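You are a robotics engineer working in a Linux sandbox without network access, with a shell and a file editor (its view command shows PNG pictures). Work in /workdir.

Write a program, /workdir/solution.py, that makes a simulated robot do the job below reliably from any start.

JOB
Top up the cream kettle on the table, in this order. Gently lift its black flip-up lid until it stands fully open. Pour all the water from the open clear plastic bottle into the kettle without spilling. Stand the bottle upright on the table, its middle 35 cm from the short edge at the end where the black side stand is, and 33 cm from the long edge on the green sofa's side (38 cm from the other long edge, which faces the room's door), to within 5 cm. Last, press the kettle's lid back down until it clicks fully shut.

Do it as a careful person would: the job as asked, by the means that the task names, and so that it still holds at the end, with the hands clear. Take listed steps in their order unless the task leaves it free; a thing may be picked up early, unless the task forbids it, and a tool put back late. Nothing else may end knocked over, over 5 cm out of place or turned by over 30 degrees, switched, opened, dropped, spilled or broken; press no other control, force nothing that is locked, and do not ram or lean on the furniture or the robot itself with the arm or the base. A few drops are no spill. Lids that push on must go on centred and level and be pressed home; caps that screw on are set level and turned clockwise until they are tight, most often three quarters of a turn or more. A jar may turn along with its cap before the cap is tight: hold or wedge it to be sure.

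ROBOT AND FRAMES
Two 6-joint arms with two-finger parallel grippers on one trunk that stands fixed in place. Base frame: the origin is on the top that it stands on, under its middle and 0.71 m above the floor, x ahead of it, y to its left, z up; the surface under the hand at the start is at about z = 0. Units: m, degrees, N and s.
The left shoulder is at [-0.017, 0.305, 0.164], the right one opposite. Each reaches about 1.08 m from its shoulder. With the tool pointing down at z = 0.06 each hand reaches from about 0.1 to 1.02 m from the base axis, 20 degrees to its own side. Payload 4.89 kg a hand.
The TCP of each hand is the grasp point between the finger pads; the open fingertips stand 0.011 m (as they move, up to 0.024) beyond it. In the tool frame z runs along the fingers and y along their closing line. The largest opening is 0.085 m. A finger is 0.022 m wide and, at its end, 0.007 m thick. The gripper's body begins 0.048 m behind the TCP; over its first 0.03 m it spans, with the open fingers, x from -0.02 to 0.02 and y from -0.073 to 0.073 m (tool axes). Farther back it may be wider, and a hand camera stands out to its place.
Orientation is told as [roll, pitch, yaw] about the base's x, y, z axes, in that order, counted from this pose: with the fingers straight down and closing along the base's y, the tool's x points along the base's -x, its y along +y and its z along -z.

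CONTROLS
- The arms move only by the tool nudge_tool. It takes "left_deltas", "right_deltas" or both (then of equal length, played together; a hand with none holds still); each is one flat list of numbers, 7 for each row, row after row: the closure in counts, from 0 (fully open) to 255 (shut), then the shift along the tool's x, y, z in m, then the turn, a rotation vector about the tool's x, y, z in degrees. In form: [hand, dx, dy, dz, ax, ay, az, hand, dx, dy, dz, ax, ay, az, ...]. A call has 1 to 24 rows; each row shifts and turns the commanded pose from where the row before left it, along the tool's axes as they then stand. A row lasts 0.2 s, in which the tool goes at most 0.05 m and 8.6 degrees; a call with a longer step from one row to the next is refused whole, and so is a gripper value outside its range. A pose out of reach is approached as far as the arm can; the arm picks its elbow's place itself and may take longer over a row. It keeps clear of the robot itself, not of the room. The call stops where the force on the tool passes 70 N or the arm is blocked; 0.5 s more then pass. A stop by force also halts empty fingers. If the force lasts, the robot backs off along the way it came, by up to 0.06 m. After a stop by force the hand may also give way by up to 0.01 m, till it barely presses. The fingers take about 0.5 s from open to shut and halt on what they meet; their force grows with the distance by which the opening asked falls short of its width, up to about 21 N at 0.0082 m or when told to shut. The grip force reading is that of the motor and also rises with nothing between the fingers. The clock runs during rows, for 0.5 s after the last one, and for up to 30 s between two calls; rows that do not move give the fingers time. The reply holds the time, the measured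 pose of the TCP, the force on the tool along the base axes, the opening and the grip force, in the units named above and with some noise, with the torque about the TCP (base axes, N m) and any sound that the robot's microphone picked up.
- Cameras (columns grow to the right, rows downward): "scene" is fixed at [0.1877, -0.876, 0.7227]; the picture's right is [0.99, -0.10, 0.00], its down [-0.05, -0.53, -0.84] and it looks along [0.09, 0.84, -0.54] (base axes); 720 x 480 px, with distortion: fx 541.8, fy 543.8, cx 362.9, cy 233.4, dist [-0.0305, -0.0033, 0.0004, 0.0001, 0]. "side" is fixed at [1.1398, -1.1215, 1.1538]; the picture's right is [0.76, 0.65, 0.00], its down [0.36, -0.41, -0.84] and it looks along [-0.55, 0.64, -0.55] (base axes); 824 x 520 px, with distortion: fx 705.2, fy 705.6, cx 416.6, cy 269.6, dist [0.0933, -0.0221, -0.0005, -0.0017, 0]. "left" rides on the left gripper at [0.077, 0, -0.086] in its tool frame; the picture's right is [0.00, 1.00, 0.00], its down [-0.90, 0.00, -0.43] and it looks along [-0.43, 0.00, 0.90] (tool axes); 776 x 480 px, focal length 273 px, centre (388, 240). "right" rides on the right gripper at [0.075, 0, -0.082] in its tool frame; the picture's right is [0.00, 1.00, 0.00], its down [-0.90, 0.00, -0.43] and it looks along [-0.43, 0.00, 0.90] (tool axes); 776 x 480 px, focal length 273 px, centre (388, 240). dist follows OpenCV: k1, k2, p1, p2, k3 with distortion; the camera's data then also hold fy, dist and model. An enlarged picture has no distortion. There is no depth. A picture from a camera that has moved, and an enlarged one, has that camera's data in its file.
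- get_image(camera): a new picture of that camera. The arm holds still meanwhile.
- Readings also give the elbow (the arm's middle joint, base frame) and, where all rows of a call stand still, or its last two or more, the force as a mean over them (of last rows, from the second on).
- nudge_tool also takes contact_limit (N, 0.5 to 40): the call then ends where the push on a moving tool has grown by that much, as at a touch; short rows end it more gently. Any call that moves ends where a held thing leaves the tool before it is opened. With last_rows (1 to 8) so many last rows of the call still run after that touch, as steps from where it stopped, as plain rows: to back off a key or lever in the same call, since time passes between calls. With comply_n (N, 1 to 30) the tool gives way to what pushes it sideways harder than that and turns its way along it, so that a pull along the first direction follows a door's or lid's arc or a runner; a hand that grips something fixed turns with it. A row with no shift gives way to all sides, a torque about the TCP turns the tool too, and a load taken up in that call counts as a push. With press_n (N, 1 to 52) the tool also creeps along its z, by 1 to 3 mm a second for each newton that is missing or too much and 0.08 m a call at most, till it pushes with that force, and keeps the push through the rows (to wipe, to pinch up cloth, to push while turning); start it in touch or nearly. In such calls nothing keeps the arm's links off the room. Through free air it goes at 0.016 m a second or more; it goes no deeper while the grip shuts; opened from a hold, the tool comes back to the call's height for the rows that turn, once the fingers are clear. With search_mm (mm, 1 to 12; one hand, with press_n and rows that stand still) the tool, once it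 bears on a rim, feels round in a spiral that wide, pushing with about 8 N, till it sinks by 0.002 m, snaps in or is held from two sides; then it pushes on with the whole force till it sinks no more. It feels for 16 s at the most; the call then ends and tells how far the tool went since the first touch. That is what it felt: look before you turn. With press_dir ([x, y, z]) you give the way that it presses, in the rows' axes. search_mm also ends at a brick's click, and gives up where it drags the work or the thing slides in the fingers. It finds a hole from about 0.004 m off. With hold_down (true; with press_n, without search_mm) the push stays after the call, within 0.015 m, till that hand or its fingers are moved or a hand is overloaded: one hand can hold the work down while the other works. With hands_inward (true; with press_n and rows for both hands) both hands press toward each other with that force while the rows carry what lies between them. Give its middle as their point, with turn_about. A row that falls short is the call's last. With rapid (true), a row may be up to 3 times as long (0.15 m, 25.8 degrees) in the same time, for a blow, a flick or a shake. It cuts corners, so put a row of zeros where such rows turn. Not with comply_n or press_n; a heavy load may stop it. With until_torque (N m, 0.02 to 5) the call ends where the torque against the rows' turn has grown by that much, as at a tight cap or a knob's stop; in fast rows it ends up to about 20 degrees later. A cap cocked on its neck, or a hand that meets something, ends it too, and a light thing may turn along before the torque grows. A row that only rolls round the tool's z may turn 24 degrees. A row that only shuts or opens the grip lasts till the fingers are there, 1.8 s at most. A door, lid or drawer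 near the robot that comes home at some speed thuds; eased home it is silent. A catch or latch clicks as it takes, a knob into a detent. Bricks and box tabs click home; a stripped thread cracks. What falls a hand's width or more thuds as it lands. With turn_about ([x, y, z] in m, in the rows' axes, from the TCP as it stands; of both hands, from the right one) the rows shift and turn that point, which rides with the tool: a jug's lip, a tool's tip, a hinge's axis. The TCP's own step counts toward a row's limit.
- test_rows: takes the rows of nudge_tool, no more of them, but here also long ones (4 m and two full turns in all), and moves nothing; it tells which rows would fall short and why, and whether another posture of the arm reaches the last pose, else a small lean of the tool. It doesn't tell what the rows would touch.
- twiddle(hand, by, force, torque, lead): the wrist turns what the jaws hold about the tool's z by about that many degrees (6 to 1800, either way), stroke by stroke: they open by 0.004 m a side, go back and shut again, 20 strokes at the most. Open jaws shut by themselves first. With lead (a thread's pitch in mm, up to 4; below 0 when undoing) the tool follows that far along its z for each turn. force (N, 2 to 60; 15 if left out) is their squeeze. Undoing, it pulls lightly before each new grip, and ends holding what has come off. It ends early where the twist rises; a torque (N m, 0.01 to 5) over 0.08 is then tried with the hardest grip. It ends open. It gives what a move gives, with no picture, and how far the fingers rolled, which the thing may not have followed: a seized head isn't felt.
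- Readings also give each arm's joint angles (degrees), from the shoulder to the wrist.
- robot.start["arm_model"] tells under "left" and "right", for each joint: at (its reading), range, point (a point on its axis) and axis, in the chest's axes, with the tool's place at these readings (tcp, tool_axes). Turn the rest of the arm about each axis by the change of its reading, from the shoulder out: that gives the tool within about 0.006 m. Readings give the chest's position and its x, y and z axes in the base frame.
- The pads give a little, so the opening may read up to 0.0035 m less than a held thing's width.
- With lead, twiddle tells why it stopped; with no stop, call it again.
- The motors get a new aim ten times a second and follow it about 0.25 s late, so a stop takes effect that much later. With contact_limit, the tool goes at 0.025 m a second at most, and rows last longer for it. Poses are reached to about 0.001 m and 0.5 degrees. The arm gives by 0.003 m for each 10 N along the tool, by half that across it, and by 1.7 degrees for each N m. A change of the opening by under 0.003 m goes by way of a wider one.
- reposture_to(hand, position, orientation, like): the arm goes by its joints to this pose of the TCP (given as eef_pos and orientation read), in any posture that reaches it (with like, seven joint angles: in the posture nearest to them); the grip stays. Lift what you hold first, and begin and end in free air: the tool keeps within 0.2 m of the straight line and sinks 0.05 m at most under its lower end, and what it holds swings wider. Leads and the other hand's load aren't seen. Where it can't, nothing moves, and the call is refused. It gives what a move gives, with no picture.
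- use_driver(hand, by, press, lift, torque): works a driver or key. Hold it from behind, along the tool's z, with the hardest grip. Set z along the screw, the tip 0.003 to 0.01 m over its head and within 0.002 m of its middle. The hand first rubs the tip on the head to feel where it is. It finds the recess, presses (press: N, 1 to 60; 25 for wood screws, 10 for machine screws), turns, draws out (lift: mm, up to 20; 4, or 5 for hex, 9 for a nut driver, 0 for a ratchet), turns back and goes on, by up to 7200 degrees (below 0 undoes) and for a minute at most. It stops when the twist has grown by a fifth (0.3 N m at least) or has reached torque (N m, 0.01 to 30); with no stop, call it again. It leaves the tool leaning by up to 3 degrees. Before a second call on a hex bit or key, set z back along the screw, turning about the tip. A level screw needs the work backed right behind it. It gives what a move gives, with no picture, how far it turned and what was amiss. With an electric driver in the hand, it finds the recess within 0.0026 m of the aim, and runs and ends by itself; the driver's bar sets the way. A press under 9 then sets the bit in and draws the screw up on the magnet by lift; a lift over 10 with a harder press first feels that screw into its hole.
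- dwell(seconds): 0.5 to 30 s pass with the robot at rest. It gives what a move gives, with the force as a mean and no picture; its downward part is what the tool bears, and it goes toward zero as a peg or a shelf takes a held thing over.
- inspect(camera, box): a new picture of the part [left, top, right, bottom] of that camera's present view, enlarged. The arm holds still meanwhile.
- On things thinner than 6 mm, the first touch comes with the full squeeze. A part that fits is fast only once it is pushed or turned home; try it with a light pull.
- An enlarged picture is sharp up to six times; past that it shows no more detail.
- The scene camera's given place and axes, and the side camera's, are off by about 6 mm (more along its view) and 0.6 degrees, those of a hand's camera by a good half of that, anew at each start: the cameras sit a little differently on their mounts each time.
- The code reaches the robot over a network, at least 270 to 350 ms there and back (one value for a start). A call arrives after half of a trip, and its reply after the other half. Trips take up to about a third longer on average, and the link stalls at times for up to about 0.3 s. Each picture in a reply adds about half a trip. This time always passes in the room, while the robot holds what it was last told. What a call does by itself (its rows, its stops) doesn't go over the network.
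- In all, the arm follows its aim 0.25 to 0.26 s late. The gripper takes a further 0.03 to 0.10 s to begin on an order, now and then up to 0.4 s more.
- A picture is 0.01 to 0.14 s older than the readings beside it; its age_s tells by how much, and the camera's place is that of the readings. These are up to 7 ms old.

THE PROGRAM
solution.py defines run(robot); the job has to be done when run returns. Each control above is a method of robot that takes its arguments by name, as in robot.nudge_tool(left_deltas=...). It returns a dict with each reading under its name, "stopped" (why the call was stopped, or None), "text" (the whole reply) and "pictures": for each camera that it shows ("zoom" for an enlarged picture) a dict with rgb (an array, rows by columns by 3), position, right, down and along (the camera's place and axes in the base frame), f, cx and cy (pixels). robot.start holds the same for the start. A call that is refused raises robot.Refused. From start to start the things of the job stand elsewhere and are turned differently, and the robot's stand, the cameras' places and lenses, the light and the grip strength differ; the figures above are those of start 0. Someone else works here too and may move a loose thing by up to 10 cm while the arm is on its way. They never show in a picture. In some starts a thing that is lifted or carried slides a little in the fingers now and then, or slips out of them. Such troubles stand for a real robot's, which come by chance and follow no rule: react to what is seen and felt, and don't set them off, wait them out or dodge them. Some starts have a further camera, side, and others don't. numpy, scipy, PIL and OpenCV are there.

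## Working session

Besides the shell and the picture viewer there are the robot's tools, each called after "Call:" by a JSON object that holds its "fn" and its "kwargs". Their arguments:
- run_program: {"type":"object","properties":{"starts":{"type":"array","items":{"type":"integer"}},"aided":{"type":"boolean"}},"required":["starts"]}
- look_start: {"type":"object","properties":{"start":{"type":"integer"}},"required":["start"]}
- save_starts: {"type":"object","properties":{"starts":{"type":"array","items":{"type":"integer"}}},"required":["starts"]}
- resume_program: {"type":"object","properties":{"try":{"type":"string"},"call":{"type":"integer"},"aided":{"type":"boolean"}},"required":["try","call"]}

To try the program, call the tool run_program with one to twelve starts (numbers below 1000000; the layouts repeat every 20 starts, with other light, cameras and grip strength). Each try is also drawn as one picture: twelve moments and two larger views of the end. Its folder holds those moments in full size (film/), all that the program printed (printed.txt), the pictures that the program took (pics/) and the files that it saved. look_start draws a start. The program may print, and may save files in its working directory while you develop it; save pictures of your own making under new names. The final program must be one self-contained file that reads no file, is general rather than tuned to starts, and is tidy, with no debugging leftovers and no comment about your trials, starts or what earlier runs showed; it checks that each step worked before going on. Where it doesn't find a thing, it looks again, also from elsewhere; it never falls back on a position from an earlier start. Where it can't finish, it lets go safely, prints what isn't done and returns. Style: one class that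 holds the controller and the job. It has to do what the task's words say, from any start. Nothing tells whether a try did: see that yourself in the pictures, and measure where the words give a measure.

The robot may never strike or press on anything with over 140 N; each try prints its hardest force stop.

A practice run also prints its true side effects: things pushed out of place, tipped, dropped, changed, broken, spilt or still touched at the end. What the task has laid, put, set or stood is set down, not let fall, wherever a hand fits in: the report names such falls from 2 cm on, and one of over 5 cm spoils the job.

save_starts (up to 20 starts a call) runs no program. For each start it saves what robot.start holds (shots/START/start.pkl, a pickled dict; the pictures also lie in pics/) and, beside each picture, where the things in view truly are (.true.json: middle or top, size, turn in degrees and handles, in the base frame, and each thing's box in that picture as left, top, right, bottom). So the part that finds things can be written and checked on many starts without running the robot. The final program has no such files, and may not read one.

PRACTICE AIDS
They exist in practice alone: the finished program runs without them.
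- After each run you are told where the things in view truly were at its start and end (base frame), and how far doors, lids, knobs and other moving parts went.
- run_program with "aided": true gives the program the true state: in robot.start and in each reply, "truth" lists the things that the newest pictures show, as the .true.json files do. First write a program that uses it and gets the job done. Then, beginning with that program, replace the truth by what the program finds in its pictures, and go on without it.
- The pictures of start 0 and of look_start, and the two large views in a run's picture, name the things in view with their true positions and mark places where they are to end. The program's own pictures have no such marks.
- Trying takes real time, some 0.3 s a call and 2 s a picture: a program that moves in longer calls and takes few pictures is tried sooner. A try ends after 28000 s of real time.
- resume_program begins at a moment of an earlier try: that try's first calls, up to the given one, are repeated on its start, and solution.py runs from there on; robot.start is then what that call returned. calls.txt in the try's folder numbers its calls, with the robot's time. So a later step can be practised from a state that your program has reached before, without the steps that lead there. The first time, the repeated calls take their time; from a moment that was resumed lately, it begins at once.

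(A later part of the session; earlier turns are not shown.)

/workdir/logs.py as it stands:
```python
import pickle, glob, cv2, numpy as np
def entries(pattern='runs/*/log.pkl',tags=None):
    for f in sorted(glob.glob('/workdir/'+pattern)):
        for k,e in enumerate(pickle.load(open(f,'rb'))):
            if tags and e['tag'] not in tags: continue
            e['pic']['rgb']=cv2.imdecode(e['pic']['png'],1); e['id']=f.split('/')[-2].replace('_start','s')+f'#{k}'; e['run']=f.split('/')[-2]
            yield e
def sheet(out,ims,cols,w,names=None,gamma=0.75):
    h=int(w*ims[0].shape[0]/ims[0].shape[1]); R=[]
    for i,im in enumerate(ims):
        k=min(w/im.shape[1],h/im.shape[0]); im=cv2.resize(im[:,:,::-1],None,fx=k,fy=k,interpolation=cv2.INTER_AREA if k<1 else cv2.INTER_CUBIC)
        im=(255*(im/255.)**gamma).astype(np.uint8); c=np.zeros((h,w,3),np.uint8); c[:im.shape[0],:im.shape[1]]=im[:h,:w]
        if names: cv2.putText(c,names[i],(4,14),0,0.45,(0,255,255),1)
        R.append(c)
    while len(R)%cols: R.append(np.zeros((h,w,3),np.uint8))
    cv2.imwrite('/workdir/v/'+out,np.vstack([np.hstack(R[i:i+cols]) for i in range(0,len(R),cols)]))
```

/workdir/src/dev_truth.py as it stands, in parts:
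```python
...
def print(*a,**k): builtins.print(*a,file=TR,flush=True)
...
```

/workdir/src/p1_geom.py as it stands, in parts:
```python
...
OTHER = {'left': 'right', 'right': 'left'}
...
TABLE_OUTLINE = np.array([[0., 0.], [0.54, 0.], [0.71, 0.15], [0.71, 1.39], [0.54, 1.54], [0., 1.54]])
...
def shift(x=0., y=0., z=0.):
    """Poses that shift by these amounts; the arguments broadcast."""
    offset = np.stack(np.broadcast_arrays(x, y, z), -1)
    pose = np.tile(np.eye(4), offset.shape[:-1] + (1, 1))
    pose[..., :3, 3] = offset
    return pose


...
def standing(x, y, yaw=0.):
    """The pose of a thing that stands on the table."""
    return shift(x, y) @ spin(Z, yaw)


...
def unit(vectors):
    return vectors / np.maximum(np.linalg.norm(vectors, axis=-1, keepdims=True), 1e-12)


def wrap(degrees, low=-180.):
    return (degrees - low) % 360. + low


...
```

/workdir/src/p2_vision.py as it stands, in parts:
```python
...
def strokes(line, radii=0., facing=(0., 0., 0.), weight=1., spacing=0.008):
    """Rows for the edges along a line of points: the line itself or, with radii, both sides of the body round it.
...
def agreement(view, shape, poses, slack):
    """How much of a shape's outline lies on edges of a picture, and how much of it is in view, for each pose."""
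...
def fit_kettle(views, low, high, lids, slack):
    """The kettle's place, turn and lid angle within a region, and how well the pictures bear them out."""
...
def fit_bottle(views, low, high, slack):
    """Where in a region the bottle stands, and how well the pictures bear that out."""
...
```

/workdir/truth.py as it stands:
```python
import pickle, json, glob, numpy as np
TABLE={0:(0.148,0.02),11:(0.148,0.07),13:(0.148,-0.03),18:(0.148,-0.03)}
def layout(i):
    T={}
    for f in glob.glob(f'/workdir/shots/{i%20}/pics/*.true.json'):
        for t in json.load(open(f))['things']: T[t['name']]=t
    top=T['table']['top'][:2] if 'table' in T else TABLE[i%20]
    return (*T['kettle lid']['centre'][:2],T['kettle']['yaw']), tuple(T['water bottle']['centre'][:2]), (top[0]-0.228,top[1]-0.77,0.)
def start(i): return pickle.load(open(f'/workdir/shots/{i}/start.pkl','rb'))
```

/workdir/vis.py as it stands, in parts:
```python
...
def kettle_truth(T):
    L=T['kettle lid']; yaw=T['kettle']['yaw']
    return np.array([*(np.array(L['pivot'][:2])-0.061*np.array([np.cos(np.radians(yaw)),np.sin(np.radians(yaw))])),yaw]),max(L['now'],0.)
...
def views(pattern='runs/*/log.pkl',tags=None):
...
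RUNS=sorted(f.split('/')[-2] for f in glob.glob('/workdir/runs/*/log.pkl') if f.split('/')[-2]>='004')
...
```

View /workdir/v/a.jpg

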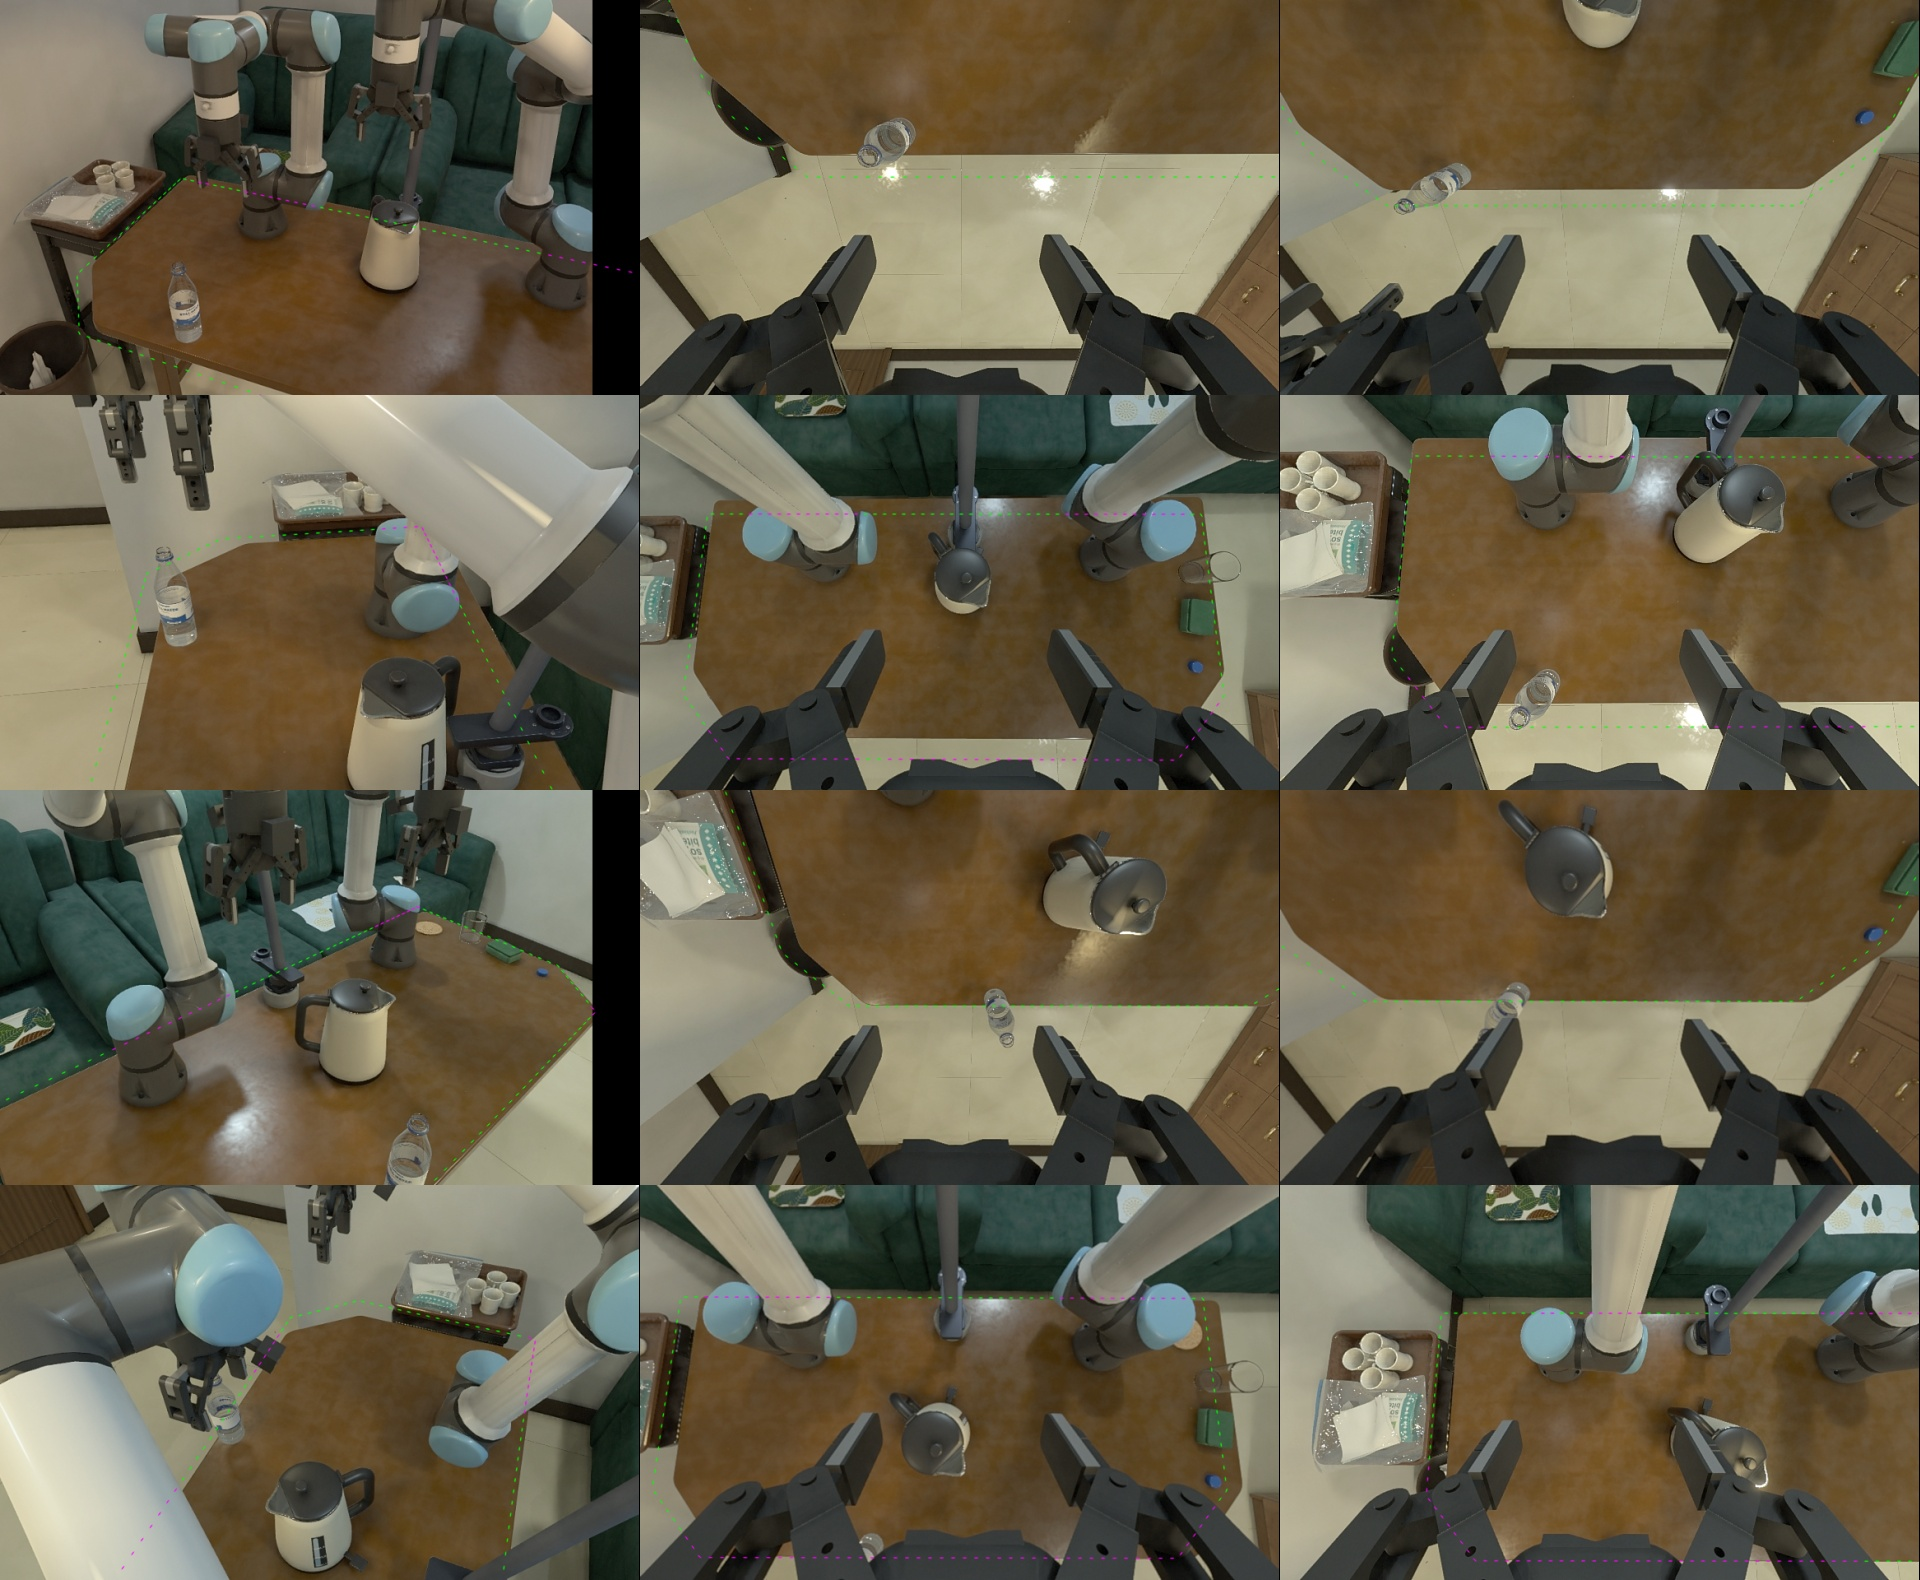

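```bash
cd /workdir && sed -i 's/11:(0.148,0.07),13:(0.148,-0.03),18:(0.148,-0.03)/11:(0.148,0.07),13:(0.098,-0.03),18:(0.148,0.02)/' truth.py && cat > t5.py <<'E'
from vis import *
np.set_printoptions(precision=3,suppress=True,linewidth=200)
V=[]
for r in RUNS:
    _,b,T=layout(int(r.split('start')[1]))
    for e in views(f'runs/{r}/log.pkl',('start','survey')):
        if e['cam'] in OTHER:
            v=e['v']; agreement(v,TABLE,standing(*T)[None],0.003); del v['rgb']; V.append((v,standing(*T)))
for i in range(6):
    a,b=np.pad(TABLE_OUTLINE[[i,(i+1)%6]],((0,0),(0,1))); n=np.cross(unit(b-a),Z); out=[]
    for half in ((0.05,.5),(.5,.95)):
        S=strokes([a+half[0]*(b-a),a+half[1]*(b-a)],spacing=.01); D=np.arange(-.03,.03,.001)
        r=np.sum([agreement(v,S,K@shift(*(D[:,None]*n).T),0.003) for v,K in V],0); s=r[0]/r[1]; out.append((round(D[s.argmax()],3),s.max().round(2)))
    print(a,b,n,out)
E
cat > t6.py <<'E'
from vis import *
np.set_printoptions(precision=3,suppress=True,linewidth=200)
rng=np.random.default_rng(0)
for r in RUNS[int(sys.argv[1])::2]:
  for e in views(f'runs/{r}/log.pkl',('kettle','bottle')):
    v=e['v']; t=time.time(); d=rng.uniform(-.05,.05,2)
    if e['tag']=='kettle':
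        k,a=kettle_truth(e['T']); f,s=fit_kettle([v],k[:2]+d-.12,k[:2]+d+.12,[0,20,40,60,82],0.0008); dist=np.linalg.norm(v['position']-(*k[:2],.2))
        print('K',e['id'],round(dist,2),round(a),'err',((f[:2]-k[:2])*1e3).round(1),round(wrap(f[2]-k[2]),1),round(f[3]-a,1),np.sort(s)[::-1].round(2),round(time.time()-t,1),flush=True)
    else:
        b=np.array(e['T']['water bottle']['centre'][:2]); f,s=fit_bottle([v],b+d-.12,b+d+.12,0.0008); dist=np.linalg.norm(v['position']-(*b,.1))
        print('B',e['id'],round(dist,2),'err',((f-b)*1e3).round(1),np.sort(s)[::-1][:5].round(2),round(time.time()-t,1),flush=True)
E
export OMP_NUM_THREADS=1 OPENBLAS_NUM_THREADS=1; python3 t5.py; (python3 t6.py 0 >/tmp/a.txt 2>&1 & python3 t6.py 1 > /tmp/b.txt 2>&1; wait); sort -k1,1 -k3,3n /tmp/a.txt /tmp/b.txt > /tmp/c.txt; grep ^B /tmp/c.txt; grep -c ^K /tmp/c.txt
```

```text
[0. 0. 0.] [0.54 0.   0.  ] [ 0. -1.  0.] [(np.float64(-0.001), np.float64(0.63)), (np.float64(-0.002), np.float64(0.54))]
[0.54 0.   0.  ] [0.71 0.15 0.  ] [ 0.662 -0.75   0.   ] [(np.float64(-0.009), np.float64(0.62)), (np.float64(-0.005), np.float64(0.56))]
[0.71 0.15 0.  ] [0.71 1.39 0.  ] [1. 0. 0.] [(np.float64(-0.003), np.float64(0.69)), (np.float64(-0.003), np.float64(0.67))]
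[0.71 1.39 0.  ] [0.54 1.54 0.  ] [ 0.662  0.75  -0.   ] [(np.float64(-0.006), np.float64(0.55)), (np.float64(-0.009), np.float64(0.61))]
[0.54 1.54 0.  ] [0.   1.54 0.  ] [ 0.  1. -0.] [(np.float64(-0.007), np.float64(0.63)), (np.float64(-0.006), np.float64(0.47))]
[0.   1.54 0.  ] [0. 0. 0.] [-1.  0.  0.] [(np.float64(0.002), np.float64(0.47)), (np.float64(0.0), np.float64(0.56))]
B 005s2#11 0.15 err [-0.1  0.1] [0.6  0.6  0.21 0.2  0.2 ] 0.5
B 006s27#12 0.15 err [-0.4  0.1] [0.61 0.3  0.3  0.16 0.15] 0.3
B 006s29#12 0.15 err [0.2 0.1] [0.69 0.69 0.26 0.26 0.26] 0.3
B 006s30#12 0.15 err [ 0.  -1.1] [0.64 0.64 0.64 0.24 0.24] 0.3
B 006s31#12 0.15 err [ 0.2 -0.7] [0.57 0.57 0.57 0.22 0.22] 0.4
B 006s32#12 0.15 err [-0.5 -0.1] [0.65 0.26 0.26 0.19 0.19] 0.3
B 006s33#12 0.15 err [-1.3 -0.1] [0.64 0.24 0.21 0.21 0.17] 0.3
B 006s34#12 0.15 err [ 0.5 -0.5] [0.64 0.64 0.24 0.21 0.21] 0.3
B 006s35#12 0.15 err [0.2 0.8] [0.64 0.64 0.26 0.26 0.17] 0.2
B 006s37#12 0.15 err [-0.6  1.3] [0.66 0.66 0.23 0.23 0.21] 0.3
B 004s1#11 0.16 err [0.8 0.1] [0.62 0.62 0.62 0.28 0.25] 0.3
B 005s0#11 0.16 err [0.1 0.1] [0.64 0.64 0.64 0.26 0.26] 0.4
B 005s3#11 0.16 err [ 0.7 -1.4] [0.6  0.6  0.6  0.23 0.21] 0.3
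B 005s4#11 0.16 err [0.8 0.6] [0.59 0.59 0.59 0.27 0.25] 0.4
B 005s5#11 0.16 err [-0.3  0.2] [0.63 0.63 0.63 0.24 0.24] 0.4
B 005s6#11 0.16 err [-0.1  0.1] [0.6  0.6  0.25 0.25 0.25] 0.3
B 006s36#12 0.16 err [ 0.1 -0.5] [0.6  0.6  0.24 0.24 0.22] 0.4
B 006s38#12 0.16 err [0.3 0.4] [0.57 0.57 0.57 0.21 0.21] 0.3
B 006s31#23 0.2 err [-0.2 -0.8] [0.54 0.54 0.54 0.21 0.21] 0.3
B 006s32#11 0.2 err [-1.3 -0.4] [0.59 0.59 0.59 0.25 0.21] 0.3
B 006s32#23 0.2 err [-1.7 -0.3] [0.59 0.59 0.19 0.14 0.11] 0.3
B 006s37#11 0.2 err [-0.8  1.4] [0.58 0.58 0.58 0.25 0.25] 0.4
B 004s1#10 0.21 err [ 1.7 -0.4] [0.54 0.54 0.54 0.23 0.2 ] 0.3
B 004s1#22 0.21 err [2.6 0. ] [0.61 0.61 0.61 0.61 0.24] 0.4
B 005s2#10 0.21 err [-0.1  0.4] [0.54 0.54 0.25 0.24 0.21] 0.4
B 005s2#19 0.21 err [ 0.4 -0.2] [0.54 0.54 0.54 0.54 0.22] 0.4
B 005s5#10 0.21 err [-0.1  0. ] [0.56 0.56 0.56 0.56 0.21] 0.4
B 005s5#19 0.21 err [ 0.5 -0.1] [0.59 0.59 0.59 0.59 0.21] 0.4
B 006s27#11 0.21 err [-0.1 -0.6] [0.54 0.54 0.18 0.17 0.13] 0.4
B 006s27#23 0.21 err [ 1.  -0.8] [0.59 0.59 0.59 0.2  0.19] 0.3
B 006s29#11 0.21 err [ 0.6 -0. ] [0.54 0.54 0.22 0.21 0.19] 0.2
B 006s29#23 0.21 err [ 0.9 -0.6] [0.66 0.66 0.66 0.66 0.26] 0.3
B 006s30#11 0.21 err [ 0.2 -1.8] [0.56 0.56 0.56 0.18 0.18] 0.3
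B 006s30#23 0.21 err [ 0.9 -0.7] [0.59 0.59 0.59 0.24 0.19] 0.3
B 006s31#11 0.21 err [-0.4 -0.8] [0.47 0.47 0.22 0.22 0.22] 0.3
B 006s33#11 0.21 err [-1.7  0.4] [0.52 0.52 0.31 0.31 0.31] 0.4
B 006s33#23 0.21 err [-1.2 -0.7] [0.58 0.58 0.58 0.3  0.3 ] 0.3
B 006s34#11 0.21 err [ 0.2 -0.7] [0.54 0.54 0.54 0.54 0.25] 0.4
B 006s34#23 0.21 err [-0.6 -1.1] [0.58 0.58 0.58 0.25 0.22] 0.3
B 006s35#11 0.21 err [0.8 0.9] [0.61 0.61 0.22 0.21 0.15] 0.3
B 006s35#23 0.21 err [1.  0.8] [0.63 0.63 0.63 0.22 0.22] 0.3
B 006s36#11 0.21 err [-0.3 -0.6] [0.54 0.54 0.54 0.54 0.19] 0.3
B 006s36#23 0.21 err [-0.6 -0.4] [0.54 0.54 0.54 0.18 0.17] 0.2
B 006s37#23 0.21 err [-1.5 -0.3] [0.58 0.58 0.58 0.3  0.3 ] 0.3
B 005s0#10 0.22 err [-0.1  0. ] [0.64 0.64 0.64 0.26 0.26] 0.4
B 005s0#19 0.22 err [0.3 0. ] [0.67 0.67 0.67 0.32 0.32] 0.3
B 005s3#10 0.22 err [ 0.3 -2.2] [0.55 0.55 0.26 0.26 0.26] 0.3
B 005s3#19 0.22 err [-0.7 -2.1] [0.55 0.55 0.23 0.23 0.18] 0.4
B 005s4#10 0.22 err [1.  0.4] [0.56 0.56 0.56 0.56 0.28] 0.4
B 005s4#19 0.22 err [0.1 0.7] [0.58 0.58 0.58 0.58 0.22] 0.3
B 005s6#10 0.22 err [ 1. -1.] [0.55 0.27 0.27 0.27 0.27] 0.3
B 005s6#19 0.22 err [1.6 0.8] [0.58 0.58 0.58 0.24 0.24] 0.3
B 006s38#11 0.22 err [0.6 0.2] [0.52 0.52 0.52 0.24 0.22] 0.3
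B 006s38#23 0.22 err [ 0.  -0.1] [0.56 0.56 0.56 0.56 0.23] 0.3
B 006s32#10 0.33 err [-2.1 -0.4] [0.58 0.22 0.21 0.17 0.16] 0.2
B 006s34#10 0.33 err [ 0.1 -1.7] [0.46 0.18 0.15 0.15 0.14] 0.3
B 006s37#10 0.33 err [-0.7  1.5] [0.51 0.24 0.18 0.16 0.15] 0.3
B 004s1#9 0.34 err [ 2.4 -0.3] [0.46 0.21 0.17 0.17 0.15] 0.2
B 005s2#9 0.34 err [0.1 0.9] [0.55 0.26 0.2  0.17 0.16] 0.3
B 005s3#9 0.34 err [-0.7 -3.2] [0.54 0.22 0.22 0.21 0.13] 0.2
B 005s5#9 0.34 err [ 0.9 -0.1] [0.53 0.27 0.27 0.24 0.24] 0.3
B 005s6#9 0.34 err [ 3.6 -0.6] [0.45 0.45 0.28 0.16 0.15] 0.2
B 006s27#10 0.34 err [ 1.  -1.7] [0.46 0.46 0.19 0.15 0.14] 0.2
B 006s29#10 0.34 err [0.7 0.4] [0.52 0.23 0.2  0.19 0.19] 0.2
B 006s30#10 0.34 err [-0.8 -2.3] [0.52 0.26 0.26 0.22 0.14] 0.2
B 006s31#10 0.34 err [ 0.2 -0.8] [0.45 0.45 0.16 0.15 0.14] 0.3
B 006s33#10 0.34 err [-2.6  0.4] [0.5  0.24 0.19 0.17 0.15] 0.2
B 006s35#10 0.34 err [0.9 1.1] [0.56 0.22 0.18 0.16 0.14] 0.2
B 006s36#10 0.34 err [ 0.3 -0.9] [0.54 0.54 0.21 0.21 0.21] 0.2
B 006s38#10 0.34 err [0.4 0.9] [0.54 0.54 0.22 0.19 0.17] 0.2
B 005s0#9 0.35 err [-0.6  0.4] [0.54 0.23 0.21 0.18 0.17] 0.4
B 005s4#9 0.35 err [0.1 1. ] [0.44 0.23 0.2  0.17 0.16] 0.3
B 006s28#10 0.57 err [-2.4 -3.8] [0.47 0.47 0.16 0.16 0.15] 0.3
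B 006s28#11 0.57 err [-2. -4.] [0.47 0.47 0.24 0.18 0.17] 0.3
B 006s28#12 0.57 err [-2.3 -3.8] [0.47 0.47 0.47 0.47 0.17] 0.3
B 006s28#13 0.57 err [-2.4 -3.8] [0.47 0.47 0.47 0.47 0.17] 0.2
B 006s28#14 0.57 err [-2.1 -4. ] [0.47 0.47 0.47 0.17 0.16] 0.2
B 006s28#15 0.57 err [-2.5 -3.8] [0.47 0.47 0.47 0.24 0.17] 0.2
B 006s28#16 0.57 err [-2. -4.] [0.47 0.47 0.24 0.24 0.17] 0.2
B 006s28#17 0.57 err [-2.1 -4. ] [0.47 0.47 0.24 0.17 0.16] 0.2
B 006s28#18 0.57 err [-2.2 -4. ] [0.47 0.47 0.47 0.24 0.17] 0.2
B 006s28#19 0.57 err [-2.1 -4. ] [0.47 0.47 0.47 0.47 0.17] 0.2
B 006s28#20 0.57 err [-2.1 -3.9] [0.47 0.24 0.24 0.17 0.16] 0.2
172
```

```bash
cd /workdir && python3 - <<'E'
import re,numpy as np
R=[]
for l in open('/tmp/c.txt'):
    if l[0]=='K':
        t=l.split(); n=[float(x) for x in re.findall(r'-?\d+\.?\d*',' '.join(t[2:]))]; R.append(n)
        if max(abs(n[2]),abs(n[3]))>3 or abs(n[4])>2 or abs(n[5])>2.5 or n[6]<0.4: print(l,end='')
R=np.array(R)
for lo,hi in((0,.18),(.18,.26),(.26,1)):
  for a in(0,82):
    r=R[(R[:,0]>lo)&(R[:,0]<=hi)&(R[:,1]==a)]
    if len(r): print(lo,hi,a,len(r),'mean',r[:,2:7].mean(0).round(2),'sd',r[:,2:7].std(0).round(2),'minscore',r[:,6].min(),'t',r[:,-1].mean())
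E
```

```text
K 004s1#7 0.18 0 err [1.3 0.4] -3.0 0.0 [0.48 0.43 0.41] 1.4
K 006s33#26 0.22 0 err [-0.3 -0.7] 0.4 -3.5 [0.55 0.21 0.2 ] 0.8
K 006s33#7 0.22 0 err [ 0.6 -0.3] 0.0 -3.5 [0.53 0.21 0.18] 0.8
K 006s36#26 0.22 0 err [ 0.9 -0.7] 0.1 -4.0 [0.54 0.21 0.2 ] 0.7
K 006s36#7 0.22 0 err [ 0.4 -0.6] 0.1 -3.5 [0.53 0.2  0.19] 0.8
K 006s37#26 0.22 0 err [0.9 2.7] -0.5 -5.5 [0.57 0.42 0.2 ] 0.8
K 005s6#6 0.23 0 err [2.4 0.5] -3.1 -1.0 [0.5  0.23 0.2 ] 0.9
K 006s38#26 0.23 0 err [0.7 1. ] 0.4 -4.5 [0.55 0.19 0.19] 0.7
K 006s38#7 0.23 0 err [0.1 0.9] 0.0 -4.5 [0.53 0.39 0.21] 0.8
K 005s0#21 0.25 82 err [-167.5 -115.2] -79.1 -1.8 [0.18 0.17 0.17] 0.7
K 006s27#25 0.25 82 err [1.3 1.1] 0.6 0.2 [0.38 0.29 0.17] 0.7
K 006s31#25 0.25 82 err [0.5 0.3] -0.6 -0.8 [0.39 0.28 0.18] 0.7
K 005s2#21 0.26 82 err [-0.3 -0.1] 0.6 -2.8 [0.5  0.39 0.28] 1.3
K 006s37#25 0.26 82 err [1.3 3.1] -0.5 0.2 [0.48 0.34 0.18] 0.8
K 006s28#9 0.28 82 err [ 0.6 -1.8] -0.6 -2.9 [0.53 0.38 0.35] 1.2
K 004s1#8 0.29 82 err [2.3 0.5] 0.4 -2.9 [0.42 0.3  0.21] 0.9
K 005s2#8 0.29 82 err [-0.3  0. ] 0.2 -3.0 [0.48 0.39 0.22] 1.1
K 005s4#14 0.29 82 err [ 1.1 -0.1] 0.0 -0.9 [0.39 0.27 0.2 ] 1.0
K 005s4#16 0.29 82 err [ 1.2 -0.3] 0.0 -0.9 [0.39 0.29 0.15] 0.7
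K 006s33#15 0.29 82 err [0.1 2.7] -29.2 -83.0 [0.32 0.32 0.31] 0.9
K 006s33#17 0.29 82 err [0.3 2.7] -75.8 -82.5 [0.33 0.32 0.31] 0.7
K 006s33#19 0.29 82 err [-0.   2.3] 0.4 -1.5 [0.36 0.32 0.31] 0.8
K 006s33#21 0.29 82 err [0.1 2.4] -0.4 -1.3 [0.33 0.32 0.25] 0.8
K 006s34#17 0.29 82 err [ 1.6 -2.7] 0.5 2.0 [0.38 0.31 0.19] 0.6
K 006s34#19 0.29 82 err [ 1.5 -1.1] 0.5 1.0 [0.37 0.3  0.18] 0.7
K 006s34#21 0.29 82 err [ 1.6 -1.4] 0.5 1.2 [0.37 0.28 0.17] 0.6
K 006s34#9 0.29 82 err [-0.3 -3.6] -0.2 0.0 [0.54 0.42 0.34] 1.2
K 004s1#14 0.3 82 err [ 2.  -0.6] 0.4 -0.9 [0.34 0.29 0.19] 0.8
K 004s1#16 0.3 82 err [ 1.8 -0.8] 0.4 1.1 [0.34 0.3  0.19] 1.0
K 006s28#21 0.3 82 err [-0.1 -2.2] -0.6 -3.4 [0.53 0.4  0.35] 0.7
K 006s30#19 0.3 82 err [0.7 0. ] -0.2 -0.7 [0.39 0.26 0.19] 0.7
K 006s30#21 0.3 82 err [ 0.9 -0.4] 0.1 -0.8 [0.39 0.27 0.19] 0.7
K 006s34#24 0.3 82 err [-0.3 -4. ] -0.2 -0.3 [0.54 0.35 0.16] 1.1
K 006s35#17 0.3 82 err [ 3.  -0.6] 0.1 0.0 [0.39 0.3  0.19] 0.6
K 006s35#21 0.3 82 err [ 2.3 -0.4] 0.1 -0.3 [0.39 0.29 0.17] 0.6
K 005s2#20 0.31 82 err [-0.1 -0.5] 0.6 -3.3 [0.49 0.39 0.39] 1.1
K 005s3#20 0.31 82 err [-0.2 -3.6] 0.0 1.7 [0.44 0.31 0.21] 1.0
K 005s6#20 0.31 82 err [2.7 0.4] -0.1 -2.8 [0.45 0.31 0.19] 0.6
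K 006s37#24 0.31 82 err [1.5 4.5] -0.5 2.2 [0.5  0.38 0.2 ] 0.7
K 005s0#14 0.39 82 err [-1.3  1. ] -0.8 0.0 [0.39 0.38 0.34] 1.1
K 005s0#16 0.39 82 err [-0.8  0.3] 139.1 -85.5 [0.35 0.34 0.33] 1.2
K 006s31#17 0.39 82 err [-0.8  1.8] -0.2 -0.9 [0.39 0.34 0.33] 0.9
K 006s31#19 0.39 82 err [-1.   1.7] -0.6 -0.9 [0.37 0.3  0.18] 0.8
K 006s31#21 0.39 82 err [-0.9  1.8] -0.2 -0.8 [0.35 0.32 0.3 ] 0.7
K 006s37#15 0.39 82 err [1.8 2.7] -159.5 -82.5 [0.43 0.42 0.42] 0.8
K 006s37#17 0.39 82 err [2.4 2.4] -0.5 -93.0 [0.37 0.37 0.35] 0.7
K 006s37#19 0.39 82 err [2.  2.6] -0.5 1.5 [0.35 0.32 0.31] 0.7
K 006s37#21 0.39 82 err [1.5 2.7] -156.5 -82.3 [0.36 0.36 0.28] 0.7
K 006s38#15 0.39 82 err [1.3 1.3] 0.0 -84.0 [0.44 0.42 0.37] 1.0
K 006s38#17 0.39 82 err [1.  1.7] 0.8 -82.5 [0.42 0.42 0.38] 1.1
K 006s38#19 0.39 82 err [1.2 1.4] 0.0 -1.5 [0.39 0.38 0.33] 0.9
K 005s6#16 0.4 82 err [-0.6 -1.5] 0.2 3.0 [0.47 0.43 0.39] 0.8
K 006s29#17 0.4 82 err [-0.5 -0.8] -0.4 -1.3 [0.39 0.32 0.29] 0.6
K 006s29#19 0.4 82 err [-0.5 -0.8] 0.0 -1.3 [0.37 0.33 0.28] 0.6
K 006s29#21 0.4 82 err [-0.6 -0.3] 0.0 -0.8 [0.35 0.29 0.22] 0.6
K 006s36#15 0.4 82 err [-1.7  0.4] -0.2 -82.2 [0.45 0.42 0.38] 0.7
K 006s36#17 0.4 82 err [-1.9  0.6] -0.2 -82.7 [0.45 0.42 0.37] 0.7
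K 006s36#19 0.4 82 err [-1.8  0.8] 0.1 -81.7 [0.41 0.39 0.36] 0.7
K 006s36#21 0.4 82 err [-1.9 -0. ] -0.6 -84.3 [0.43 0.38 0.35] 0.6
K 006s32#15 0.58 82 err [-1.7 -4.1] -1.0 0.8 [0.45 0.39 0.22] 0.6
K 006s32#17 0.58 82 err [-2. -4.] -0.6 0.8 [0.44 0.38 0.22] 0.6
K 006s32#19 0.58 82 err [-1.6 -4. ] -1.0 1.3 [0.4  0.34 0.26] 0.8
K 006s32#21 0.58 82 err [-57.  143.1] 163.2 -1.8 [0.29 0.22 0.17] 0.8
0 0.18 0 19 mean [ 0.36 -0.31 -0.14 -0.58  0.56] sd [0.93 0.83 0.77 0.65 0.06] minscore 0.48 t 0.9263157894736841
0.18 0.26 0 38 mean [ 0.47 -0.28 -0.14 -1.46  0.54] sd [1.02 1.18 0.62 1.57 0.04] minscore 0.47 t 0.8763157894736839
0.18 0.26 82 19 mean [-8.22 -6.34 -4.2  -0.57  0.44] sd [37.55 25.7  17.66  1.1   0.08] minscore 0.18 t 0.8473684210526314
0.26 1 82 96 mean [ -0.14   1.33  -1.28 -10.88   0.43] sd [ 5.97 14.64 32.65 27.63  0.05] minscore 0.29 t 0.8010416666666665
```

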